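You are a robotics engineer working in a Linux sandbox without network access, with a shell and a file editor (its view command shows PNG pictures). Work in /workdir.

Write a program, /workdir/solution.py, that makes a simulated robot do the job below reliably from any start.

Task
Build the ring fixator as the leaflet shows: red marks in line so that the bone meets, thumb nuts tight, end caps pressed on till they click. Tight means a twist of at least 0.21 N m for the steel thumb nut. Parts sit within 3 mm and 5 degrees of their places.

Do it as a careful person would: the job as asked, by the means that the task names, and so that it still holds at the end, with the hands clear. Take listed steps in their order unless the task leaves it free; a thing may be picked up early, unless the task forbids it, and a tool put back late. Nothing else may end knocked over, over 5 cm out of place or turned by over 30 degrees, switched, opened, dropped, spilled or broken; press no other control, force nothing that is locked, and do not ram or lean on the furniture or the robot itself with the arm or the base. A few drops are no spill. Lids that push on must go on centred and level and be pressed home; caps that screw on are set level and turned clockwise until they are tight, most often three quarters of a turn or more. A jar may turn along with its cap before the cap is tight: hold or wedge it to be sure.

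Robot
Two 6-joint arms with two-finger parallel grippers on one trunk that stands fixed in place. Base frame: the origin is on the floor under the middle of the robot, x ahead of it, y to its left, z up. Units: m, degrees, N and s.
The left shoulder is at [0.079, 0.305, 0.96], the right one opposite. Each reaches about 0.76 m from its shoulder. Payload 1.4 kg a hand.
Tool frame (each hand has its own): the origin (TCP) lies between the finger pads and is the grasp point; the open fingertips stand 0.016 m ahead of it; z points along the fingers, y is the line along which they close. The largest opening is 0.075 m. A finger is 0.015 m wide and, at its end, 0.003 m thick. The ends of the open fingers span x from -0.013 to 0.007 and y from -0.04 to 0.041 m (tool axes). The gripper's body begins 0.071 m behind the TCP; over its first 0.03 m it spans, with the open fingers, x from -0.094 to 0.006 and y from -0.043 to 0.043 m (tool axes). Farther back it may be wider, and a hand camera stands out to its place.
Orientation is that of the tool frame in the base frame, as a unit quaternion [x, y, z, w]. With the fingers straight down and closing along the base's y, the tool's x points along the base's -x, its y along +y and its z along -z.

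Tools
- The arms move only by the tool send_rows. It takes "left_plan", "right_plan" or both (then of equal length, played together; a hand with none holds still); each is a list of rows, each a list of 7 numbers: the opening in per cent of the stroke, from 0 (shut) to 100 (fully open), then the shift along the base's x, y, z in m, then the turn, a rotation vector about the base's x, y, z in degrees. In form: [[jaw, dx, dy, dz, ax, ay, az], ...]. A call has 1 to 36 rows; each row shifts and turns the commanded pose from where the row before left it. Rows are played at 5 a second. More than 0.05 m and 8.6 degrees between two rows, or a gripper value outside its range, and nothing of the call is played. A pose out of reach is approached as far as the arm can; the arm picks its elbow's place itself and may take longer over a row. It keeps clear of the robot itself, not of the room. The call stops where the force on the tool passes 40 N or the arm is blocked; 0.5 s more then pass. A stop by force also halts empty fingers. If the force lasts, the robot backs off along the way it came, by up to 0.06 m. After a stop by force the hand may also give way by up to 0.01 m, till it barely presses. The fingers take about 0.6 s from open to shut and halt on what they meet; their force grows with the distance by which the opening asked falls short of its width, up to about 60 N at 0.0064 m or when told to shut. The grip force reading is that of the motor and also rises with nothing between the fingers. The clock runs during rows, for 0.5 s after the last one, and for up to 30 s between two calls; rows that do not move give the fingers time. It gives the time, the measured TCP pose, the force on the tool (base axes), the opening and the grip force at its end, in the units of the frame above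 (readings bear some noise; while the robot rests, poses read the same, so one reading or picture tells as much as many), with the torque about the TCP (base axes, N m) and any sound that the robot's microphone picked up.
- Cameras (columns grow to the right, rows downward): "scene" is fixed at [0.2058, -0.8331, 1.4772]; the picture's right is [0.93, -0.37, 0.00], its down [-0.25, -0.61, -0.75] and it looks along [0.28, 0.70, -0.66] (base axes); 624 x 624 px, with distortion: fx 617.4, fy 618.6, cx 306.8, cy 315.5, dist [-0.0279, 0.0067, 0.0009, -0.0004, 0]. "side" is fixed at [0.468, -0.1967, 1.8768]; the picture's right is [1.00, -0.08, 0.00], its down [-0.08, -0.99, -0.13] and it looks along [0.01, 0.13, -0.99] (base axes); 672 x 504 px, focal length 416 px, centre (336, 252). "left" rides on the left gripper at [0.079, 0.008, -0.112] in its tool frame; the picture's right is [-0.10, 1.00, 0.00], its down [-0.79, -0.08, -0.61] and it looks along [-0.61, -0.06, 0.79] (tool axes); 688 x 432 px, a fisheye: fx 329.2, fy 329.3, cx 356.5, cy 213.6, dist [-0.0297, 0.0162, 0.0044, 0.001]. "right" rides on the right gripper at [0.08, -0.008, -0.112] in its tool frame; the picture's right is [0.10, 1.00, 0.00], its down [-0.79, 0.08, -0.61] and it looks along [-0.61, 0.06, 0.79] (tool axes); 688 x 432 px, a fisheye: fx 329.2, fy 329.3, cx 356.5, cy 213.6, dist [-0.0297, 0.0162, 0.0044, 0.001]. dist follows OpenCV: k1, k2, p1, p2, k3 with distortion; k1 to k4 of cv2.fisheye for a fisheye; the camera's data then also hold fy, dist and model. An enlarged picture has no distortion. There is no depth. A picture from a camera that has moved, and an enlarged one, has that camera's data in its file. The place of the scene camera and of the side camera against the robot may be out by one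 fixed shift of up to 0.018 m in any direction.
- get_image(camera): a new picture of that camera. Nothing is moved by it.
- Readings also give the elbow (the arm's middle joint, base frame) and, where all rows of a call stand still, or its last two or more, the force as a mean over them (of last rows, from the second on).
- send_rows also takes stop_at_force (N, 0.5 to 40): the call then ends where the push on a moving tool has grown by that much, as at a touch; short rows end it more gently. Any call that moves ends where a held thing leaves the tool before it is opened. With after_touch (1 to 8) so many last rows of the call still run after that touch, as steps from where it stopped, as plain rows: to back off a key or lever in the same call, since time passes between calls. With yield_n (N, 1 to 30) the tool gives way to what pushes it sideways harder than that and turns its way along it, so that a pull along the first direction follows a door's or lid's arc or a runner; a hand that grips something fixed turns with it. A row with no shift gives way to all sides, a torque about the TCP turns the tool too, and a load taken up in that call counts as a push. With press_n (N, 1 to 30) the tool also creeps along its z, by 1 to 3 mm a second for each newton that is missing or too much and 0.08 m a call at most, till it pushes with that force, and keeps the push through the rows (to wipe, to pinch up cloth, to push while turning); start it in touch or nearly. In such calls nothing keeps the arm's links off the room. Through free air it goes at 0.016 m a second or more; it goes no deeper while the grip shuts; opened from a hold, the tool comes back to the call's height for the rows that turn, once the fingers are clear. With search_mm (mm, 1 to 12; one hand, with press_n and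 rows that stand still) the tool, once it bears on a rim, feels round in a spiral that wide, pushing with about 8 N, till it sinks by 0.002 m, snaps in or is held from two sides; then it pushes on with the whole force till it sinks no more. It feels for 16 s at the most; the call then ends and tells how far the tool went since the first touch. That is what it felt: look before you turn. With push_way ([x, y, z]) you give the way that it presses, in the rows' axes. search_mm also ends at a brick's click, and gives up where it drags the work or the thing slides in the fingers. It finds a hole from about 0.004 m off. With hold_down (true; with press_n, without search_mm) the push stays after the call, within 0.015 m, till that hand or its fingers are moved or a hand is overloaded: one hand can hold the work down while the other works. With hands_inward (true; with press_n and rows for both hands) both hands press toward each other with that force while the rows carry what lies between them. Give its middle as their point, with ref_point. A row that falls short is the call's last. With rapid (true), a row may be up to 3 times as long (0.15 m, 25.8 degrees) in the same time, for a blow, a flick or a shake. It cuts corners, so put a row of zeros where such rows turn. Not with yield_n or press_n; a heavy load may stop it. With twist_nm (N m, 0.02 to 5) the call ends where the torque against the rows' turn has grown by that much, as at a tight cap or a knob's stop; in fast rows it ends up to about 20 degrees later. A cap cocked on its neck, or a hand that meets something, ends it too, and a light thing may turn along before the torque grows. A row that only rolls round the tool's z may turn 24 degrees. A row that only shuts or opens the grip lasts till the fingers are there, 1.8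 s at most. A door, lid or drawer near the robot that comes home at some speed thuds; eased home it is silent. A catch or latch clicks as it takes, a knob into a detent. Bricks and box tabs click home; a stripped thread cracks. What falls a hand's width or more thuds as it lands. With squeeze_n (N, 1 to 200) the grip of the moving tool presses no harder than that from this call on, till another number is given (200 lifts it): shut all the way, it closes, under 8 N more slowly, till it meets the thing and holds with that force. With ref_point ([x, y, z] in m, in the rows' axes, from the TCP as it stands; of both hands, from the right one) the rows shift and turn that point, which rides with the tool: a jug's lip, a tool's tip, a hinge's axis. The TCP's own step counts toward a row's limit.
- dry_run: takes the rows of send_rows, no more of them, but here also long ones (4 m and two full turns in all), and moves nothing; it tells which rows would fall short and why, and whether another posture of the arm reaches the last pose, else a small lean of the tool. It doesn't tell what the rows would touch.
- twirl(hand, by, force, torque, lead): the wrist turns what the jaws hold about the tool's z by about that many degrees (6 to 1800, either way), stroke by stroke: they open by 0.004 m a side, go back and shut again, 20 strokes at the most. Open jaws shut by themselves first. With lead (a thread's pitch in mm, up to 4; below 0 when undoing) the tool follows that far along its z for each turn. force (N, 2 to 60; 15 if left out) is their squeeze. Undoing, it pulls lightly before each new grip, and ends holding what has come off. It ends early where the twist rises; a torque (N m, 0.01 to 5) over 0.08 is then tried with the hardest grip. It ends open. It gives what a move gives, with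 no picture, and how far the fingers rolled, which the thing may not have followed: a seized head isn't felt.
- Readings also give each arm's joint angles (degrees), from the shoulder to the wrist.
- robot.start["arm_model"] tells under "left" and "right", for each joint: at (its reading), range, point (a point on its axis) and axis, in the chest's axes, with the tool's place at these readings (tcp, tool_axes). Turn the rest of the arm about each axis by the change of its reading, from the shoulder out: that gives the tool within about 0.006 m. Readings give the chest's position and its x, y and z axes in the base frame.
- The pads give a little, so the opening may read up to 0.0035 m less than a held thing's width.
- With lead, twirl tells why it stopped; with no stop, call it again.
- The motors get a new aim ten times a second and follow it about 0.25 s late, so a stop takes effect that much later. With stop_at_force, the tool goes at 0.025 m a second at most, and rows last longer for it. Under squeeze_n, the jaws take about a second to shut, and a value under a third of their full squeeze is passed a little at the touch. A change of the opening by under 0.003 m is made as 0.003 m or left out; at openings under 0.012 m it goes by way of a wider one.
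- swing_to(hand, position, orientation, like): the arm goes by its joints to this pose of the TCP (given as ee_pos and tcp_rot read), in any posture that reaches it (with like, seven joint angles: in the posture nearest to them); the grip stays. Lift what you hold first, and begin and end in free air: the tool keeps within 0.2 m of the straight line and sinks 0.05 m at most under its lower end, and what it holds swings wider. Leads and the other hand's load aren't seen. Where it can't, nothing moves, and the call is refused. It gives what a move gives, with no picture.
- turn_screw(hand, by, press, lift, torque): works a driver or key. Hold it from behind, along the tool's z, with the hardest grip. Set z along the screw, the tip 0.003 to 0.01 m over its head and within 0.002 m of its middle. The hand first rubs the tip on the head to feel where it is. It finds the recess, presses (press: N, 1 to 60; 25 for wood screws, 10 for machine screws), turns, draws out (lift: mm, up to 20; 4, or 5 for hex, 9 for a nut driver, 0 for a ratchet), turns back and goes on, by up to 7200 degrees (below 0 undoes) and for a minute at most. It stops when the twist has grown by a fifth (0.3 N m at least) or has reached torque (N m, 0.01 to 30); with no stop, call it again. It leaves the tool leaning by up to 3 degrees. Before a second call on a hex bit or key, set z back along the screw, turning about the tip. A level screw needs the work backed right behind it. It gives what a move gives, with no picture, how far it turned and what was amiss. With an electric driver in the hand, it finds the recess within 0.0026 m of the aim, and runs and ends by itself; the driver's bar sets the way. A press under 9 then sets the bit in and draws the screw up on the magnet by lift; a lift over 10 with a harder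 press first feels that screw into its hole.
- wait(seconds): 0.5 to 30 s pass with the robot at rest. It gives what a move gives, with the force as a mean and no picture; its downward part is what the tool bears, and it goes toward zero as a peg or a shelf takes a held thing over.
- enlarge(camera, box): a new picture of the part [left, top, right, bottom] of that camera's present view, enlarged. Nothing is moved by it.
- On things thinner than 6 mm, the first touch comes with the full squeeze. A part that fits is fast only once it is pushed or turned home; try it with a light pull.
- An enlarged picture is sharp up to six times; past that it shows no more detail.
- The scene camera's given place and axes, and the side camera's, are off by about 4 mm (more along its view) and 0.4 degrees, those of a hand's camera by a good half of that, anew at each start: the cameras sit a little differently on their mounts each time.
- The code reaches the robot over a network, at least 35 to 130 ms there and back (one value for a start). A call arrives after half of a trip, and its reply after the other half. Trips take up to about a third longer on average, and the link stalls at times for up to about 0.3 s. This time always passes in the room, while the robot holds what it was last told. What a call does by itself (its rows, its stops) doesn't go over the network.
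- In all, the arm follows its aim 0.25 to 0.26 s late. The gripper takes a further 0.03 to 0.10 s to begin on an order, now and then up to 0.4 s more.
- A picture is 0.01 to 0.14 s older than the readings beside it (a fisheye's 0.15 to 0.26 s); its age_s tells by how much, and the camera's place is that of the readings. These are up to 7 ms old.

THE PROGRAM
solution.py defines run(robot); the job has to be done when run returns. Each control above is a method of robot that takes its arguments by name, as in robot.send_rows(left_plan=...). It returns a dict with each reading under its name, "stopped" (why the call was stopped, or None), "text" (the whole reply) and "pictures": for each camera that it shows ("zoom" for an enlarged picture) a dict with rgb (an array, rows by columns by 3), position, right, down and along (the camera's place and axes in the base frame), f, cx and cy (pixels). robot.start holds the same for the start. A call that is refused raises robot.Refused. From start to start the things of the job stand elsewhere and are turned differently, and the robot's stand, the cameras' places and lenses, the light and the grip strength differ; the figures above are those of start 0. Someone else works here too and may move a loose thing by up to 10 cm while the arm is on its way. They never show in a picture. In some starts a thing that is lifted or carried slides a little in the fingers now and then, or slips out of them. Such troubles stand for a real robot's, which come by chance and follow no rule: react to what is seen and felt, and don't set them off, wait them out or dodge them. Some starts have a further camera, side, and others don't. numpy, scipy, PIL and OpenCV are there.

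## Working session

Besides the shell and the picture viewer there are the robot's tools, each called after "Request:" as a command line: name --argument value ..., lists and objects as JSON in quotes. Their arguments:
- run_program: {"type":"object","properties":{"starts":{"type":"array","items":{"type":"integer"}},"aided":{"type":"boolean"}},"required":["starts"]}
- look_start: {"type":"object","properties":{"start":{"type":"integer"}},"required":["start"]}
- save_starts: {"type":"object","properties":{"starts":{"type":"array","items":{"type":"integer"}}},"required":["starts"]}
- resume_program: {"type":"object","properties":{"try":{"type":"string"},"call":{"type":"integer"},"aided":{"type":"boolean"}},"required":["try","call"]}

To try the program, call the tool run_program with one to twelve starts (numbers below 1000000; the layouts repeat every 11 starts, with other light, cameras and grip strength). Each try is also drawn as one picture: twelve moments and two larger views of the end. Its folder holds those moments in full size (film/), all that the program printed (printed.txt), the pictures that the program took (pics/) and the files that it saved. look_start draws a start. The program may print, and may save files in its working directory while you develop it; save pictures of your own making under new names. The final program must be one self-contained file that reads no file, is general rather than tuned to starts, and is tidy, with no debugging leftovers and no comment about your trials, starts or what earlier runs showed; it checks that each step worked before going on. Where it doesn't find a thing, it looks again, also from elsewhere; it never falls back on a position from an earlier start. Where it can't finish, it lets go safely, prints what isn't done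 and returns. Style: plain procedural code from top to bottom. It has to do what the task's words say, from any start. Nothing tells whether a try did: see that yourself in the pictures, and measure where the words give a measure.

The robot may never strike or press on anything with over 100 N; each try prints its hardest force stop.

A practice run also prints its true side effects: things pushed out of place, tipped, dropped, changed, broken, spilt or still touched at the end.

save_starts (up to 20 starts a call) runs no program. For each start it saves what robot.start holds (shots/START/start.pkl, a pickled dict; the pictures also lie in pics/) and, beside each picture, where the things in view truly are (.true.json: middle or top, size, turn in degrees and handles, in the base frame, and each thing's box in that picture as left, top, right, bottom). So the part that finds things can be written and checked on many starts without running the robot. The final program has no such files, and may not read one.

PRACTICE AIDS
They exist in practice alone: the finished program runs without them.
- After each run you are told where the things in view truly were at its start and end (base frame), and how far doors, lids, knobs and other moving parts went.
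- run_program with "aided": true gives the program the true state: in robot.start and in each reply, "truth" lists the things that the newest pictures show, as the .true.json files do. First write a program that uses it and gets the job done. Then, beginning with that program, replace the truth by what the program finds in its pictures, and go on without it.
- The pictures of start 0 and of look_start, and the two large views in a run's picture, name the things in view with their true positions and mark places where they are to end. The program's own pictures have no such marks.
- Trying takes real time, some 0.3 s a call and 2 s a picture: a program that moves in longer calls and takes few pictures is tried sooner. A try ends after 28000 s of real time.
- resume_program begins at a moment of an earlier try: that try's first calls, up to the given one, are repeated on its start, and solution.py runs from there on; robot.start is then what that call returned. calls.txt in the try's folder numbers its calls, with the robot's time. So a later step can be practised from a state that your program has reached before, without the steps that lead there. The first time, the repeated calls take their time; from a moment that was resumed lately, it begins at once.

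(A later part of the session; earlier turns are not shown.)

```bash
cd /workdir && ls && wc -l src/* && cat build.py
```

```text
all.py
build.py
cam.py
d.py
dbg.py
dev.py
dims.py
e1.py
e10.py
e11.py
e12.py
e13.py
e14.py
e15.py
e16.py
e17.py
e18.py
e2.py
e20.py
e21.py
e3.py
e31.py
e32.py
e33.py
e34.py
e35.py
e4.py
e5.py
e6.py
e7.py
e8.py
e9.py
ed.py
kin.py
lg.py
lint.py
models.py
mont.py
old
pics
runs
shots
show.py
solution.py
src
start0
t1.py
t10.py
t11.py
t12.py
t13.py
t14.py
t15.py
t16.py
t17.py
t18.py
t19.py
t2.py
t20.py
t21.py
t22.py
t23.py
t24.py
t25.py
t26.py
t27.py
t28.py
t29.py
t3.py
t30.py
t31.py
t32.py
t33.py
t34.py
t35.py
t36.py
t37.py
t38.py
t4.py
t40.py
t41.py
t42.py
t43.py
t44.py
t45.py
t46.py
t47.py
t48.py
t49.py
t5.py
t50.py
t51.py
t52.py
t53.py
t54.py
t55.py
t56.py
t57.py
t58.py
t59.py
t6.py
t60.py
t61.py
t62.py
t63.py
t64.py
t65.py
t66.py
t67.py
t68.py
t69.py
t7.py
t70.py
t71.py
t72.py
t73.py
t74.py
t75.py
t76.py
t77.py
t78.py
t79.py
t8.py
t9.py
tmp
tr.py
tv.sh
vis.py
xlib.py
xp.py
   89 src/00_head.py
  107 src/10_geom.py
  121 src/20_kin.py
   84 src/30_cam.py
  148 src/40_move.py
  181 src/50_plan.py
  118 src/55_models.py
  117 src/60_vis.py
  136 src/65_find.py
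  252 src/66_survey.py
  341 src/70_handle.py
  207 src/80_main.py
 1901 total
import glob,sys
def source(extra=(), skip=()):
    fs=[f for f in sorted(glob.glob('/workdir/src/[0-9]*.py')) if not any(s in f for s in skip)]
    return ''.join(open(f).read() for f in fs)+''.join('\n\n'+open('/workdir/'+e).read() for e in extra)
if __name__=='__main__':
    open('/workdir/solution.py','w').write(source(sys.argv[1:]))
```

```bash
cd /workdir && cat src/00_head* src/10_geom* src/20_kin* src/30_cam*
```

```text
"""Builds the ring fixator: spacers, rings, collars, thumb nuts and end caps, in the leaflet's order."""
import contextlib
import itertools

import cv2
import numpy as np
from scipy.optimize import least_squares, lsq_linear
from scipy.spatial import ConvexHull
from scipy.spatial.transform import Rotation

DEG = np.pi / 180
UP = np.array([0.0, 0.0, 1.0])

# The arms' build (m, radians).
SHOULDER_OUT, UPPER_ARM, FOREARM, WRIST_LINK = 0.0203, 0.264, 0.252, 0.074
ELBOW_STRAIGHT = 13.65 * DEG
WRIST_TO_TCP = np.array([0.044, 0.0, 0.1664])
JOINT_RANGE = np.array([[-140, -85, 22, -87, -87, -117], [140, 115, 172, 87, 87, 117]]) * DEG
STIFFNESS = np.array([80.0, 80, 80, 10, 10, 10])
TRIM_LIMIT = np.array([0.6, 1.2, 1.5, 2.5, 1.5, 1.5]) * DEG
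STROKE = OPEN = 0.075
GRIP_POINT = np.array([0.0, 0.0, 0.009])
# The arm's column and the beam under it, from the shoulder; balls (middle and radius) round the camera, gripper and wrist.
COLUMN_R, BEAM_FRONT, BEAM_TOP = 0.085, 0.12, -0.085
HAND_BALLS = np.array([[0.088, 0, -0.123, 0.03], [-0.07, 0.04, -0.07, 0.03], [-0.07, -0.04, -0.07, 0.03], [-0.044, 0, -0.17, 0.04]])
# Balls round the motor that stands out from the wrist: how far out they are, and their radius.
MOTOR_OUT, MOTOR_R = np.array([0, 0.035, 0.07]), 0.045
# Cuts through a finger: z, x of its slanted edge and thickness, in the tool's axes.
FINGER_CUTS = ((0.016, -0.007, 0.0025), (0.0, -0.0205, 0.005), (-0.012, -0.031, 0.007), (-0.024, -0.041, 0.0125),
               (-0.035, -0.05, 0.017), (-0.045, -0.067, 0.021), (-0.058, -0.095, 0.028))
# What is to be expected of the readings' errors: joint offsets, joint give per N m, the arm's footing, the camera's, and
# the slack in the first joint.
ERROR_MEAN = np.r_[np.zeros(6), np.array([0, 0.03, 0.11, 0.25, 0.3, 0.25]) * DEG, np.zeros(12), 0.11 * DEG]
ERROR_SPREAD = np.r_[np.array([0.5, 0.5, 0.6, 2.5, 1.5, 2.5]) * DEG, np.array([0.01, 0.04, 0.06, 0.15, 0.3, 0.3]) * DEG,
                     np.full(3, 0.01), np.full(3, 0.003), np.full(3, 0.0025), np.full(3, 0.0045), 0.04 * DEG]

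# The fixator. Its own axes: origin under the middle of the base plate, the red mark toward -x.
TABLE_GUESS = 0.74
ROD_TOP, ROD_R, THREAD_Z, BASE_RING_Z, RING_T, TRAY_T, STAND_TOP = 0.173, 0.00295, 0.1395, 0.028, 0.006, 0.008, 0.0435
PEG_R, PEG_TOP = 0.003, 0.012
TOOTH = 15 * DEG
RODS = np.array([[0.06, 0, 0], [-0.03, 0.05196, 0], [-0.03, -0.05196, 0]])
# Parts in the leaflet's order. A part's origin is under its middle, a ring's under the middle of its plate.
# seat: the origin's height on the fixator; grip: height and width at which it is held; hang: how far it reaches below its
# origin; care: how much is made of guiding it right down to its seat; rest: how far short of that it stops when it is only laid on.
PARTS = {
    'short spacer': dict(colour='green', r=0.008, bore=0.00435, height=0.040, seat=0.028, grip=0.032, width=0.016, hang=0, care=60),
    'blue ring': dict(colour='blue', r=0.07, height=0.035, seat=0.068, grip=0.027, width=0.024, hang=0.028, care=400, weight=0.9,
                      bolts=(30, 90, 210, 270)),
    'long spacer': dict(colour='dark', r=0.008, bore=0.00435, height=0.055, seat=0.074, grip=0.047, width=0.016, hang=0, care=60),
    'gold ring': dict(colour='gold', r=0.07, height=0.041, seat=0.129, grip=0.028, width=0.036, hang=0.033, care=400, weight=1.0,
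                      bolts=(90, 150, 270, 330)),
    'collar': dict(colour='pale', r=0.0085, bore=0.00435, height=0.009, seat=0.135, grip=0.0105, width=0.017, hang=0, care=100),
    'thumb nut': dict(colour='pale', r=0.014, bore=0.00316, height=0.015, seat=0.144, grip=0.013, width=0.028, hang=0, care=1e5,
                      rest=0.006),
    'end cap': dict(colour='orange', r=0.007, bore=0, height=0.016, seat=0.163, grip=0.0135, width=0.014, hang=0, care=1e5, rest=0.001),
}
# Parts that are alike at both ends, and small parts that are not.
TUBES, ONE_WAY = ('short spacer', 'long spacer', 'collar'), ('thumb nut', 'end cap')
NUT_GRIP, PITCH = 0.009, 0.001
# Twists (N m) as they read, joint friction included: a thumb nut has come to its seat; it is tight if it bears that much
# stroke after stroke; it is aimed for.
SEATED_NM, TIGHT_NM, AIM_NM = 0.11, 0.25, 0.33
# Places (x, y) at which to look for the base.
BASE_LOOKS = ((0.52, 0.04), (0.5, 0.25), (0.42, 0.12), (0.52, -0.2), (0.64, 0.0), (0.42, -0.08), (0.42, 0.34))
# Looks at the base: heading off the arm's own, steepness, distance, angle below the fingers, roll (degrees and m).
CALIBRATION_VIEWS = ((0, 52, 0.33, 14, 0), (30, 48, 0.28, 12, 25), (55, 45, 0.27, 16, -15), (25, 28, 0.31, 20, -20),
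                     (0, 22, 0.33, 20, 0), (-25, 28, 0.31, 20, 20), (-55, 45, 0.27, 16, 15), (-30, 48, 0.28, 12, -25),
                     (0, 62, 0.29, 10, 0), (0, 35, 0.42, 14, 0))
# Looks for the parts: heading off the arm's own, steepness, and the places (x, and y to either side of the base).
TILES = ((0.42, 0.2), (0.6, 0.2), (0.42, 0.4), (0.6, 0.4))
FAR_TILES = ((0.3, 0.06), (0.26, 0.3), (0.32, 0.56), (0.52, 0.58), (0.72, 0.1), (0.74, 0.32))
SURVEY_ROUNDS = ((0, 55, TILES), (35, 55, TILES), (0, 60, FAR_TILES), (-30, 68, TILES + FAR_TILES))
CLOSE_LOOKS = ((0, 62), (40, 52), (-40, 56), (15, 75))
# Places on the table at which a part may be put down for a while, if they turn out to be bare, and where to look for more.
FRONT_STRIP = tuple((0.38, y) for y in np.arange(-0.36, 0.37, 0.18))
SPOTS = tuple(itertools.product(np.arange(0.28, 0.57, 0.04), np.arange(-0.48, 0.49, 0.04)))


class Mishap(Exception):
    """A step went wrong, but may be tried again."""


class Unseen(Mishap):
    """A part does not show where it should."""


class Unfinished(Exception):
    """The job cannot go on."""


# ---------------------------------------------------------------- geometry

def rotv(v):
    return cv2.Rodrigues(np.asarray(v, float))[0]


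def logr(R):
    return Rotation.from_matrix(R).as_rotvec()


def unit(v):
    return np.asarray(v, float) / np.linalg.norm(v)


def pose(R, p):
    T = np.eye(4)
    T[:3, :3], T[:3, 3] = R, p
    return T


def upright(p, yaw=0.0):
    return pose(rotv([0, 0, yaw]), p)


def twist(x):
    return pose(rotv(x[3:]), x[:3])


def untwist(T):
    return np.r_[T[:3, 3], logr(T[:3, :3])]


def inv(T):
    return pose(T[:3, :3].T, -T[:3, :3].T @ T[:3, 3])


def apply(T, X):
    return np.asarray(X, float) @ T[:3, :3].T + T[:3, 3]


def shifted(T, d):
    return pose(T[:3, :3], T[:3, 3] + d)


def yaw_of(T):
    return np.arctan2(T[1, 0] - T[0, 1], T[0, 0] + T[1, 1])


def lean_of(T):
    """How far a pose's z leans from upright, and toward which heading."""
    return np.arctan2(np.hypot(*T[:2, 2]), T[2, 2]), np.arctan2(T[1, 2], T[0, 2])


def leaning(p, lean, toward):
    return pose(rotv(polar(lean, toward + np.pi / 2)), p)


def is_upright(T):
    return T[2, 2] > np.cos(4 * DEG)


def is_plumb(T):
    """Upright or upside down."""
    return abs(T[2, 2]) > np.cos(4 * DEG)


def upside_down(kind, T):
    """The pose of a part that fills the same room as at T, with its ends changed over."""
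    return T @ pose(turns(0, np.pi), UP * PARTS[kind]['height'])


def on_side(kind, middle, toward, lean=np.pi / 2):
    return leaning(middle, lean, toward) @ upright(-UP * PARTS[kind]['height'] / 2)


def apart(A, B):
    return np.hypot(*(A[:2, 3] - B[:2, 3]))


def wrap(a):
    return (a + np.pi) % (2 * np.pi) - np.pi


def polar(r, a, z=0.0):
    return np.stack(np.broadcast_arrays(r * np.cos(a), r * np.sin(a), z), -1)


def turns(axis, a):
    """Rotation matrices about one of the three axes, for an angle or an array of angles."""
    a = np.asarray(a, float)
    R = np.zeros(a.shape + (3, 3))
    i, j = (axis + 1) % 3, (axis + 2) % 3
    R[..., axis, axis] = 1
    R[..., i, i] = R[..., j, j] = np.cos(a)
    R[..., j, i] = np.sin(a)
    R[..., i, j] = -np.sin(a)
    return R


def grip_pose(p, heading, tilt):
    """The tool's pose with its pads' grip point at p, the fingers swung by tilt from straight down toward heading."""
    R = turns(2, heading) @ turns(1, np.pi - tilt)
    T = np.zeros(R.shape[:-2] + (4, 4))
    T[..., :3, :3], T[..., :3, 3], T[..., 3, 3] = R, p - R @ GRIP_POINT, 1
    return T


# ---------------------------------------------------------------- the arms
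# Joints are counted alike for both arms: heading, shoulder, elbow, wrist pitch, wrist yaw, roll.

def chain(arm, q):
    """The tool's pose for the joint angles q, with a point on each joint's axis and those axes."""
    H = turns(2, q[0])
    pitches = (q[1], q[1] + q[2] - ELBOW_STRAIGHT, q[1] + q[2] + q[3])
    points = [arm['root'], arm['root'] + H[:, 0] * SHOULDER_OUT]
    for length, pitch in zip((UPPER_ARM, FOREARM, WRIST_LINK), pitches):
        points.append(points[-1] + H @ [length * np.sin(pitch), 0, length * np.cos(pitch)])
    W = H @ turns(1, pitches[2])
    R = W @ turns(0, q[4]) @ turns(2, q[5])
    axes = [UP, H[:, 1], H[:, 1], H[:, 1], W[:, 0], R[:, 2]]
    return pose(R, points[-1] + R @ WRIST_TO_TCP), np.array(points + points[-1:]), np.array(axes)


def fk(arm, q):
    return chain(arm, q)[0]


def ik(arm, T):
    """Joint angles for one pose or an array of poses; beyond reach the elbow comes out straight."""
    R = T[..., :3, :3]
    wrist = T[..., :3, 3] - R @ WRIST_TO_TCP - arm['root']
    heading = np.arctan2(wrist[..., 1], wrist[..., 0])
    R = turns(2, -heading) @ R
    pitch = np.arctan2(R[..., 0, 2], R[..., 2, 2]) % (2 * np.pi)
    out = np.hypot(wrist[..., 0], wrist[..., 1]) - SHOULDER_OUT - WRIST_LINK * np.sin(pitch)
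    up = wrist[..., 2] - WRIST_LINK * np.cos(pitch)
    bend = np.arccos(np.clip((out ** 2 + up ** 2 - UPPER_ARM ** 2 - FOREARM ** 2) / (2 * UPPER_ARM * FOREARM), -1, 1))
    shoulder = np.arctan2(out, up) - np.arctan2(FOREARM * np.sin(bend), UPPER_ARM + FOREARM * np.cos(bend))
    elbow = bend + ELBOW_STRAIGHT
    return np.stack([heading, shoulder, elbow, pitch - shoulder - elbow, -np.arcsin(np.clip(R[..., 1, 2], -1, 1)),
                     np.arctan2(R[..., 1, 0], R[..., 1, 1])], -1)


def footing(arm):
    """How far the whole arm is out of its place."""
    return upright(arm['root']) @ twist(arm['errors'][12:18]) @ upright(-arm['root'])


def leeway(arm, T):
    """How far (radians) the arm stays from its joints' limits and from the robot's body at these true poses."""
    T = inv(footing(arm)) @ T
    q = ik(arm, T)
    q = q - arm['errors'][:6] * (q[..., 2:3] > ELBOW_STRAIGHT + 1e-6)
    X = HAND_BALLS[:, :3] @ np.swapaxes(T[..., :3, :3], -1, -2) + T[..., None, :3, 3] - arm['root']
    room = np.minimum(np.hypot(X[..., 0], X[..., 1]) - COLUMN_R, np.maximum(X[..., 0] - BEAM_FRONT, X[..., 2] - BEAM_TOP)) - HAND_BALLS[:, 3]
    return np.minimum(np.minimum(q - JOINT_RANGE[0], JOINT_RANGE[1] - q).min(-1), 5 * room.min(-1))


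def gravity(arm, q):
    """A rough measure (N m) of the weight that each joint bears."""
    T, points, axes = chain(arm, q)
    masses = ((points[1] + points[2]) / 2, 1.2, 1), ((points[2] + points[3]) / 2, 0.9, 2), (points[3], 0.4, 2), \
        (points[4], 0.4, 3), (apply(T, [-0.035, 0, -0.09]), 0.7, 5)
    load = np.zeros(6)
    for p, mass, last in masses:
        d = p - points[:last + 1]
        load[:last + 1] += 9.81 * mass * (axes[:last + 1, 1] * d[:, 0] - axes[:last + 1, 0] * d[:, 1])
    return load


def true_pose(arm, read):
    """Where the tool truly is when it reads so."""
    x, q = arm['errors'], ik(arm, read)
    q = q + x[:6] + x[6:12] * gravity(arm, q)
    q[0] += x[24] * arm['slack']
    return footing(arm) @ fk(arm, q)


def read_for(arm, T):
    """The reading at which the tool truly is at T."""
    x, want = arm['errors'], ik(arm, inv(footing(arm)) @ T)
    q = want - x[:6] - x[6:12] * gravity(arm, want - x[:6])
    q[0] -= x[24] * arm['slack']
    return fk(arm, q)


def mount(arm):
    """The hand camera's pose in the tool's axes."""
    return arm['mount'] @ twist(arm['errors'][18:24])


def tool(arm):
    return true_pose(arm, arm['read'])


def follow_slack(arm, read):
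    """The first joint trails its motor: slack goes from -1 to 1 as the motor turns the other way."""
    heading = ik(arm, read)[0]
    arm['slack'] = np.clip(arm['slack'] - (heading - arm['heading']) / arm['errors'][24], -1, 1)
    arm['heading'] = heading


def take_readings(job, reply):
    for hand, arm in job['arms'].items():
        arm['read'] = pose(Rotation.from_quat(reply[hand + '_tcp_rot']).as_matrix(), reply[hand + '_ee_pos'])
        follow_slack(arm, arm['read'])
        arm['opening'] = reply[hand + '_opening']
        arm['force'] = np.array(reply[hand + '_force'])
        arm['torque'] = np.array(reply[hand + '_torque'])
    return reply


def new_job(robot):
    start = robot.start
    job = dict(robot=robot, arms={}, busy=None, base=None, table=TABLE_GUESS, things=[], stands=[], pegs=[], used=[], bare=set(),
               site=None, failed=[])
    for hand, side in (('left', 1), ('right', -1)):
        points = np.array(start['arm_model'][hand]['point']) @ start['chest axes'] + start['chest position']
        job['arms'][hand] = dict(hand=hand, side=side, root=np.r_[points[0, :2], points[1, 2]], jaw=OPEN, held=None, load=None,
                                 errors=ERROR_MEAN.copy(), trim=np.zeros(6), doubt=0.035, slack=0.0, heading=0.0, rests=0, heard='',
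                                 lens=start['pictures'][hand])
    take_readings(job, start)
    for arm in job['arms'].values():
        arm['aim'] = arm['read']
        arm['mount'] = inv(arm['read']) @ camera_pose(arm['lens'])
    return job


# ---------------------------------------------------------------- cameras

def camera_pose(pic):
    u, _, v = np.linalg.svd(np.array([pic['right'], pic['down'], pic['along']], float).T)
    return pose(u @ v, pic['position'])


def to_pixels(pic, X):
    """X: points in the camera's axes."""
    x, y, z = X[..., 0], X[..., 1], X[..., 2]
    if pic.get('model') == 'fisheye':
        k = pic['dist']
        r = np.hypot(x, y) + 1e-12
        t = np.minimum(np.arctan2(r, z), 1.5)
        t2 = t * t
        s = t * (1 + t2 * (k[0] + t2 * (k[1] + t2 * (k[2] + t2 * k[3])))) / r
    else:
        s = 1 / np.maximum(z, 1e-3)
    return np.stack([pic['cx'] + pic['f'] * x * s, pic['cy'] + pic.get('fy', pic['f']) * y * s], -1)


def project(pic, X):
    return to_pixels(pic, apply(inv(pic['pose']), X))


def inside(pic, uv, margin=2):
    height, width = pic['rgb'].shape[:2]
    return (uv[..., 0] > margin) & (uv[..., 1] > margin) & (uv[..., 0] < width - 1 - margin) & (uv[..., 1] < height - 1 - margin)


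def sample(image, uv, border=cv2.BORDER_REPLICATE):
    flat = np.asarray(uv, np.float32).reshape(-1, 1, 2)
    values = [cv2.remap(image, flat[i:i + 30000], None, cv2.INTER_LINEAR, borderMode=border) for i in range(0, len(flat), 30000)]
    return np.concatenate(values).reshape(uv.shape[:-1] + image.shape[2:])


def gripper_blocks(opening):
    """The fingers, body, motor and camera as convex blocks: their corners in the tool's axes."""
    blocks = []
    for side in (-1, 1):
        cuts = [[[x, side * (opening / 2 + y), z] for x in (back, 0.006) for y in (0, thick)] for z, back, thick in FINGER_CUTS]
        blocks += [a + b for a, b in zip(cuts, cuts[1:])]
    wide = max(0.043, opening / 2 + 0.028)
    blocks.append([[x, y, z] for x in (-0.095, 0.008) for y in (-wide, wide) for z in (-0.058, -0.08)])
    blocks.append([polar(0.03, a, z) - [WRIST_TO_TCP[0], 0, 0] for a in np.arange(12) * np.pi / 6 for z in (-0.08, -0.21)])
    return [np.array(b) for b in blocks]


def cover(pic, blocks):
    """Marks the blocks (corners in the base frame) as parts of the picture that show nothing of use."""
    for block in blocks:
        X = apply(inv(pic['pose']), block)
        X = X[X[:, 2] > 0.01]
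        if len(X) > 2:
            between = (X[:, None] + X[None]).reshape(-1, 3) / 2
            cv2.fillConvexPoly(pic['covered'], cv2.convexHull(np.clip(to_pixels(pic, between), -9000, 9000).astype(np.int32)), 1)


def prepare(job, arm, pic):
    """Adds the camera's true pose, a smoothed copy and the part that grippers hide."""
    pic = dict(pic, read=camera_pose(pic) @ inv(arm['mount']))
    pic['tool'] = true_pose(arm, pic['read'])
    pic['pose'] = pic['tool'] @ mount(arm)
    pic['soft'] = cv2.GaussianBlur(np.sqrt(pic['rgb'].astype(np.float32) / 255 + 0.02), (0, 0), 0.8)
    pic['covered'] = np.zeros(pic['rgb'].shape[:2], np.uint8)
    cover(pic, [apply(pic['tool'], b) for b in gripper_blocks(arm['opening'])[:-1]])
    grow = 2 * int(pic['f'] * arm['doubt']) + 1
    pic['covered'] = cv2.dilate(pic['covered'], cv2.getStructuringElement(cv2.MORPH_ELLIPSE, (grow, grow)))
    return pic


def photo(job, arm, X=None, spare=12):
    """A picture from the hand's camera: all of its view, or enlarged to the points X."""
    if X is None:
        return prepare(job, arm, job['robot'].get_image(camera=arm['hand'])['pictures'][arm['hand']])
    height, width = arm['lens']['rgb'].shape[:2]
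    uv = to_pixels(arm['lens'], apply(inv(tool(arm) @ mount(arm)), X)).reshape(-1, 2)
    uv = np.clip(uv, 0, [width, height])
    half = int(np.clip(np.ptp(uv, axis=0).max() / 2 + spare, 58, height / 2))
    u, v = np.clip((uv.min(0) + uv.max(0)) / 2, half, [width - half, height - half]).astype(int).tolist()
    reply = job['robot'].enlarge(camera=arm['hand'], box=[u - half, v - half, u + half, v + half])
    return prepare(job, arm, reply['pictures']['zoom'])
```

```bash
cd /workdir && cat src/40_move* src/50_plan*
```

```text
# ---------------------------------------------------------------- moving

def play(job, arm, poses, **options):
    """Sends the hand through these poses (as they are to read), one to a row; rows count in steps of 0.1 mm and 0.01 degrees."""
    rows, aims, job['busy'] = [], [arm['aim']], arm
    for T in poses:
        shift, turn = T[:3, 3] - aims[-1][:3, 3], logr(T[:3, :3] @ aims[-1][:3, :3].T) / DEG
        n = 1 + int(max(np.linalg.norm(shift) / 0.048, np.linalg.norm(turn) / 8.4))
        shift, turn = (shift / n).round(4), (turn / n).round(2)
        for _ in range(n):
            rows.append(np.r_[np.clip(100 * arm['jaw'] / STROKE, 0, 100), shift, turn].tolist())
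            aims.append(pose(rotv(turn * DEG) @ aims[-1][:3, :3], aims[-1][:3, 3] + shift))
    lag = arm['read'][:3, 3] - arm['aim'][:3, 3]
    for T in poses[:-1]:
        if np.linalg.norm(T[:3, 3] - poses[-1][:3, 3]) > 0.008:
            follow_slack(arm, shifted(T, lag))
    for i in range(0, len(rows), 36):
        reply = take_readings(job, job['robot'].send_rows(**{arm['hand'] + '_plan': rows[i:i + 36]}, **options))
        stopped = reply['stopped'] or any('out of reach' in key for key in reply) and 'out of reach'
        arm.update(aim=aims[:i + 37][-1], heard=arm['heard'] + str(reply.get('heard', '')))
        if stopped:
            arm.update(aim=arm['read'], rests=0)
        if arm['load'] is not None and arm['opening'] < PARTS[arm['load']['kind']]['width'] / 3:
            arm.update(held=None, load=None)
            raise Mishap('the part has slipped out of the fingers')
        if stopped:
            raise Mishap('the %s arm was stopped (%s)' % (arm['hand'], stopped))


def between(A, B, k):
    return pose(rotv(k * logr(B[:3, :3] @ A[:3, :3].T)) @ A[:3, :3], A[:3, 3] + k * (B[:3, 3] - A[:3, 3]))


def paced(path, step):
    """The path cut into rows of at most that length, gentler at both ends."""
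    gaps = [max(np.linalg.norm(B[:3, 3] - A[:3, 3]) / step, np.linalg.norm(logr(B[:3, :3] @ A[:3, :3].T)) / (7.5 * DEG), 1e-6)
            for A, B in zip(path, path[1:])]
    along = np.r_[0, np.cumsum(gaps)]
    sizes = np.ones(1) if along[-1] < 0.5 else np.r_[0.5, np.ones(int(np.ceil(max(along[-1] - 1, 0)))), 0.5]
    marks = np.interp(np.cumsum(sizes) / sizes.sum() * along[-1], along, np.arange(len(path)))
    return [between(path[i], path[i + 1], m - i) for m in marks for i in [min(int(m), len(path) - 2)]]


def working_point(arm):
    return GRIP_POINT if arm['held'] is None else arm['held'][:3, 3]


def jacobian(arm, q):
    """How the working point shifts, and how the tool turns, with each joint."""
    T, points, axes = chain(arm, q)
    return np.cross(axes, apply(T, working_point(arm)) - points).T, axes.T


def command(arm, T, force=np.zeros(3)):
    """What to ask for, so that the tool comes to the true pose T, or, held up there, pushes its load with that force."""
    q = ik(arm, read_for(arm, T))
    weight = 0 if arm['load'] is None else PARTS[arm['load']['kind']].get('weight', 0.1)
    return fk(arm, q + arm['trim'] + (force + weight * UP) @ jacobian(arm, q)[0] / STIFFNESS)


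def glide(job, arm, T, step=0.02, rest=1):
    """Moves the tool straight to the true pose T."""
    goal = command(arm, T)
    play(job, arm, paced([arm['aim'], goal], step) + [goal] * rest)


def approach(job, arm, T):
    """Comes down to the true pose T, always from the same side, so that the joints' play and friction come out alike each time."""
    aside = np.cross(UP, unit((T[:3, 3] - arm['root']) * [1, 1, 0])) * arm['side']
    goal = command(dict(arm, slack=arm['side']), T)
    steps = [shifted(goal, s * aside + z * UP) for s, z in ((0.0035, 0.008), (0.002, 0.006), (0.0007, 0.004), (0, 0.002), (0, 0))]
    play(job, arm, paced([arm['aim'], steps[0]], 0.012) + steps)


def settle(job, arm, T, across, along, tries=4):
    """Approaches T, and trims the command until the tool rests there, within these bounds sideways and in height."""
    for _ in range(tries):
        approach(job, arm, T)
        off = apply(T, working_point(arm)) - apply(tool(arm), working_point(arm))
        if np.hypot(*off[:2]) < across and abs(off[2]) < along:
            return True
        shifts, turning = jacobian(arm, ik(arm, arm['read']))
        J = np.vstack([shifts, 0.08 * turning])
        wanted = J @ arm['trim'] + 0.8 * np.r_[off, 0.08 * logr(T[:3, :3] @ tool(arm)[:3, :3].T)]
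        arm['trim'] = lsq_linear(np.vstack([J, 0.02 * np.eye(6)]), np.r_[wanted, np.zeros(6)], (-TRIM_LIMIT, TRIM_LIMIT), 'bvls').x
    return False


def straddle(job, arm, T):
    """Lines the open fingers up over a part, and lowers them round it to the true pose T."""
    settle(job, arm, shifted(T, UP * 0.025), 0.002, 0.004, 3)
    settle(job, arm, T, 0.001, 0.001)
    if np.linalg.norm(apply(T, GRIP_POINT) - apply(tool(arm), GRIP_POINT)) > 0.005:
        raise Mishap('the fingers do not get round the part')


def set_jaw(job, arm, width, rows=3, **options):
    arm['jaw'] = width
    play(job, arm, [arm['aim']] * rows, **options)


def reachable(arm, T):
    """The commanded pose T, drawn in as far as the arm needs."""
    inward = unit((arm['root'] - T[:3, 3]) * [1, 1, 0])
    for _ in range(80):
        q = ik(arm, T)
        if q[2] > JOINT_RANGE[0, 2] + 3 * DEG and q[3] < JOINT_RANGE[1, 3]:
            break
        T = shifted(T, 0.002 * inward)
    return fk(arm, np.clip(q, *JOINT_RANGE))


def headroom(job, arm, T):
    """How far the tool has to rise from T for the hand and its load to pass over the rods."""
    load = [] if arm['load'] is None else blocks_of(arm['load']['kind'], arm['held'])
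    return max(0, job['table'] + ROD_TOP + 0.022 - apply(T, np.vstack(gripper_blocks(OPEN) + CAMERA_BLOCKS + load))[:, 2].min())


def go_over(job, arm, T, rest):
    """Takes the tool up, across and down to the true pose T."""
    goal = reachable(arm, command(arm, T))
    up, down = ([reachable(arm, shifted(P, UP * z)) for z in np.linspace(0, headroom(job, arm, true_pose(arm, P)), 7)]
                for P in (arm['aim'], goal))
    qa, qb = ik(arm, up[-1]), ik(arm, down[-1])
    across = []
    for k in np.linspace(0, 1, 25):
        P = fk(arm, qa + k * (qb - qa))
        across.append(reachable(arm, shifted(P, UP * max(0, (1 - k) * up[-1][2, 3] + k * down[-1][2, 3] - P[2, 3]))))
    play(job, arm, paced([arm['aim']] + up[1:] + across + down[::-1], 0.035) + [goal] * rest)
    if rest and arm['load'] is None:
        # A stop leaves the commanded pose in doubt; it is where the free hand comes to rest on average.
        arm['rests'] += 1
        arm['aim'] = between(arm['aim'], arm['read'], 1 / arm['rests'])


def park(job, arm):
    heading = arm['side'] * 70 * DEG
    T = grip_pose(arm['root'] + polar(0.3, heading, 0.03), heading, 15 * DEG)
    if np.linalg.norm(tool(arm)[:3, 3] - T[:3, 3]) > 0.05:
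        go_over(job, arm, T, 0)


def travel(job, arm, T, rest=2):
    """Goes over to T once the other arm is out of the way."""
    park(job, job['arms']['left' if arm['hand'] == 'right' else 'right'])
    go_over(job, arm, T, rest)


# ---------------------------------------------------------------- room for the hand

CAMERA_BLOCKS = [np.array([[0.088, y, -0.123] + rotv([0, -37 * DEG, 0]) @ [x, 0, z]
                           for x in (-0.013, 0.013) for y in (-0.021, 0.021) for z in (-0.014, 0.014)]),
                 np.array([[x, y + s * x / 10, z] for x in (-0.016, 0.088) for y, s in ((-0.006, -1), (0.006, 1)) for z in (-0.11, -0.128)])]
CELL, MAP_ORIGIN, MAP_SHAPE = 0.002, np.array([-0.25, -0.1]), (231, 101)
HEADINGS = np.arange(-150, 151, 3) * DEG
TILTS, ANY_TILTS = np.arange(15, 66, 5) * DEG, np.arange(-150, 156, 5) * DEG
GAPE, EASE = 0.014, 0.007
EASY = 18
UNDERSIDES = {}


def underside(tilt, opening):
    """A map of how high the hand's underside is over its grip point, with a margin all round; heading along the first axis."""
    key = round(tilt, 3), round(opening, 3)
    if key not in UNDERSIDES:
        cells = MAP_ORIGIN + CELL * np.indices(MAP_SHAPE).reshape(2, -1).T
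        heights = np.ones(len(cells))
        for block in gripper_blocks(opening) + CAMERA_BLOCKS:
            planes = ConvexHull(apply(grip_pose(np.zeros(3), 0.0, tilt + 1e-3) @ twist([0, 0, 0, 1e-3, 0, 0]), block)).equations
            z = -(cells @ planes[:, :2].T + planes[:, 3] - 0.001) / np.where(np.abs(planes[:, 2]) < 1e-9, 1e-9, planes[:, 2])
            low, high = z[:, planes[:, 2] <= -1e-9].max(1), z[:, planes[:, 2] > -1e-9].min(1)
            heights = np.where(low <= high, np.minimum(heights, low), heights)
        heights = cv2.erode(heights.reshape(MAP_SHAPE), cv2.getStructuringElement(cv2.MORPH_ELLIPSE, (3, 3)))
        UNDERSIDES[key] = np.pad(heights[1:-1, 1:-1] - 0.002, 1, constant_values=1)
    return UNDERSIDES[key]


def disc(r, z, r_in=0.0):
    """Points that cover a disc or ring."""
    radii = np.linspace(r_in, r, int((r - r_in) / 0.007) + 2)
    return np.vstack([polar(s, np.linspace(0, 2 * np.pi, int(s * 1400) + 2), z) for s in radii])


def tops(thing):
    part = PARTS[thing['kind']]
    if 'ring' in thing['kind']:
        bolts = [disc(0.005, 0.0115) + polar(0.06, a * DEG) for a in part['bolts']]
        points = [disc(0.07, RING_T, 0.05), disc(part['width'] / 2, part['height'])] + bolts
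    else:
        points = [disc(part['r'], z) for z in np.linspace(part['height'], 0, 1 if is_upright(thing['pose']) else 12)]
    return apply(thing['pose'], np.vstack(points))


def obstacles(job, but=None):
    """Points on the tops of everything that is on the table."""
    points = [apply(job['base'], np.vstack([disc(ROD_R, ROD_TOP) + rod for rod in RODS] + [disc(0.071, BASE_RING_Z + 0.006, 0.05)]))]
    points += [tops(thing) for thing in job['things'] if thing is not but]
    points += [apply(T, disc(0.075, 0, 0.045)) for T in job['stands']] + [apply(T, disc(PEG_R, PEG_TOP)) for T in job['pegs']]
    return np.vstack(points)


def lowest_grip(job, p, tilt, opening, points):
    """For each heading, how low the grip point may come over the place p."""
    d = points[np.hypot(*(points - p)[:, :2].T) < 0.26] - np.r_[p[:2], 0]
    d = np.vstack([d, [0, 0, -9]])
    c, s = np.cos(HEADINGS)[:, None], np.sin(HEADINGS)[:, None]
    i = np.clip(np.rint((c * d[:, 0] + s * d[:, 1] - MAP_ORIGIN[0]) / CELL).astype(int), 0, MAP_SHAPE[0] - 1)
    j = np.clip(np.rint((c * d[:, 1] - s * d[:, 0] - MAP_ORIGIN[1]) / CELL).astype(int), 0, MAP_SHAPE[1] - 1)
    under = underside(tilt, opening)
    return np.maximum((d[:, 2] - under[i, j]).max(1), job['table'] + TRAY_T - min(under[:90].min(), under[150:].min()))


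def wrist_is_clear(job, arm, T):
    """For an array of poses: whether the wrist's motor keeps off the rods and the table."""
    q = ik(arm, T)
    pitch = q[:, 1:4].sum(1)
    X = T[:, :3, 3] - T[:, :3, :3] @ WRIST_TO_TCP + MOTOR_OUT[:, None, None] * polar(-np.cos(pitch), q[:, 0], np.sin(pitch))
    over_rod = np.linalg.norm((X[:, :, None] - apply(job['base'], RODS))[..., :2], axis=3).min(2) < MOTOR_R
    return (X[..., 2] - MOTOR_R > job['table'] + np.where(over_rod, ROD_TOP, TRAY_T)).all(0)


def reach(job, arm, low, high, tilt):
    """The arm's least leeway on the way from a low place to a high one, for each heading."""
    low, high = grip_pose(low, HEADINGS, tilt), grip_pose(high, HEADINGS, tilt)
    return np.where(wrist_is_clear(job, arm, low), np.minimum(leeway(arm, low), leeway(arm, high)), 0)


def seat_of(job, kind, rod):
    """The pose in which a part is to end; rings have no rod of their own."""
    return job['base'] @ upright((0 if rod is None else RODS[rod]) + UP * PARTS[kind]['seat'])


def strain(job, p, leeways):
    """A cost for each heading at p: for joints near their limits, for a hand that comes from behind, and for what has failed there."""
    costs = 2 * np.maximum(15 - leeways / DEG, 0) - 0.03 * np.minimum(leeways / DEG, 40) + 0.2 * np.maximum(np.abs(HEADINGS) / DEG - 100, 0)
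    for T in job['failed']:
        costs += 4 * (apart(T, upright(p)) < 0.025) * (polar(1, HEADINGS + np.pi / 2) @ T[:3, 1] > 0.9)
    return np.where(leeways > 0, costs, np.inf)


def cramped(free):
    """A cost for headings that lie next to blocked ones."""
    return sum(1.0 - np.minimum(np.roll(free, k), np.roll(free, -k)) for k in (1, 2, 3))


def grip_place(kind, T):
    """Where a part at T is gripped; a thin one that lies is gripped a little high, to keep the fingertips off the table."""
    lift = 0.004 * (abs(T[2, 2]) < 0.7 and PARTS[kind]['r'] < 0.01)
    return apply(upside_down(kind, T) if T[2, 2] < -0.7 else T, UP * PARTS[kind]['grip']) + UP * lift


def lowered(T, by):
    """The pose to aim at in order to grip a part at T so much nearer to its foot."""
    return T @ upright(-UP * by)


def grip_on(kind, T, heading, tilt):
    """The tool's pose on a part at T, with that tilt against the part's axis; a leaning part is taken along its lean."""
    lean, toward = lean_of(T)
    if is_plumb(T):
        lean, toward = np.round(lean / np.pi) * np.pi, heading
    heading, tilt = (toward, tilt - lean) if np.cos(heading - toward) > 0 else (toward + np.pi, tilt + lean)
    return grip_pose(grip_place(kind, T), heading, tilt)


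def gripping_costs(job, arm, kind, T, tilt, points):
    """For each heading, the cost of having the hand on a part at T."""
    p, (lean, toward), costs = grip_place(kind, T), lean_of(T), np.full(len(HEADINGS), np.inf)
    for side in (1,) if is_plumb(T) else (1, -1):
        slant, fits = wrap(tilt - side * lean), is_plumb(T) | (side * np.cos(HEADINGS - toward) >= np.cos(1.51 * DEG))
        if -42 * DEG < slant < 66 * DEG and fits.any():
            slant = np.round(slant / DEG) * DEG
            free = lowest_grip(job, p, slant, PARTS[kind]['width'] + GAPE, points) <= p[2]
            costs = np.where(free & fits, strain(job, p, reach(job, arm, p, p + UP * 0.04, slant)) + cramped(free), costs)
    return costs


def placing_costs(job, arm, kind, rod, tilt, points):
    """For each heading: its cost, and how far above its seat the part has to be let go."""
    part = PARTS[kind]
    p = apply(seat_of(job, kind, rod), UP * part['grip'])
    drops = np.maximum(lowest_grip(job, p, tilt, part['width'] + EASE, points) - p[2], 0)
    travel_on_rod = ROD_TOP - part['seat']
    leeways = reach(job, arm, p + UP * drops[:, None], p + UP * (travel_on_rod + 0.015), tilt)
    costs = strain(job, p, leeways) + part['care'] * drops + cramped(drops < drops.min() + 0.01)
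    return np.where(drops < max(travel_on_rod - 0.02, 1e-4), costs, np.inf), drops


def grips(job, things, tilts):
    """All ways of getting hold of one of these things; a lying tube may be taken by either end, a spacer also by its middle."""
    for thing in things:
        kind, points, poses, lowers = thing['kind'], obstacles(job, thing), [thing['pose']], [0]
        if kind in TUBES and not is_upright(thing['pose']):
            poses.append(upside_down(kind, thing['pose']))
            lowers += [PARTS[kind]['grip'] - PARTS[kind]['height'] / 2] * ('spacer' in kind)
        for T, lower, arm, tilt in itertools.product(poses, lowers, job['arms'].values(), tilts):
            picks = gripping_costs(job, arm, kind, lowered(T, lower), tilt, points) + 200 * lower
            if picks.min() < np.inf:
                yield dict(thing=thing, start=T, lower=lower, arm=arm, tilt=tilt, picks=picks, points=points)


def completed(way, goal, places, drops=np.zeros(len(HEADINGS))):
    """The way with the best headings for taking the part and for bringing it to goal; a ring has to come to goal's turn as well."""
    kind, costs = way['thing']['kind'], way['picks'][:, None] + places
    if 'ring' in kind:
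        costs[np.abs(wrap(HEADINGS[:, None] - HEADINGS - yaw_of(way['start']) + yaw_of(goal))) > 1.51 * DEG] = np.inf
    i, j = np.unravel_index(costs.argmin(), costs.shape)
    slant = np.arccos(-grip_on(kind, way['start'], HEADINGS[i], way['tilt'])[2, 2])
    return dict(way, goal=goal, pick=HEADINGS[i], place=HEADINGS[j], drop=drops[j], cost=costs[i, j] + 0.15 * abs(slant / DEG - 35))


def easiest(ways):
    return min((way for way in ways if way['cost'] < np.inf), key=lambda way: way['cost'], default=None)


def way_to_rod(job, things, rod):
    """The easiest way to bring one of these things to its place with one hand, or None."""
    kind = things[0]['kind']
    return easiest(completed(way, seat_of(job, kind, rod), *placing_costs(job, way['arm'], kind, rod, way['tilt'], way['points']))
                   for way in grips(job, things, TILTS) if not way['lower'])


def way_to_spot(job, things, goals, tilts=ANY_TILTS):
    """The easiest way to move one of these things to one of the goals, each a pose and the cost of going on from there, or None."""
    kind = things[0]['kind']
    return easiest(completed(way, T, onward + gripping_costs(job, way['arm'], kind, lowered(T, way['lower']), way['tilt'], way['points']))
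                   for way in grips(job, things, tilts) for T, onward in goals)
```

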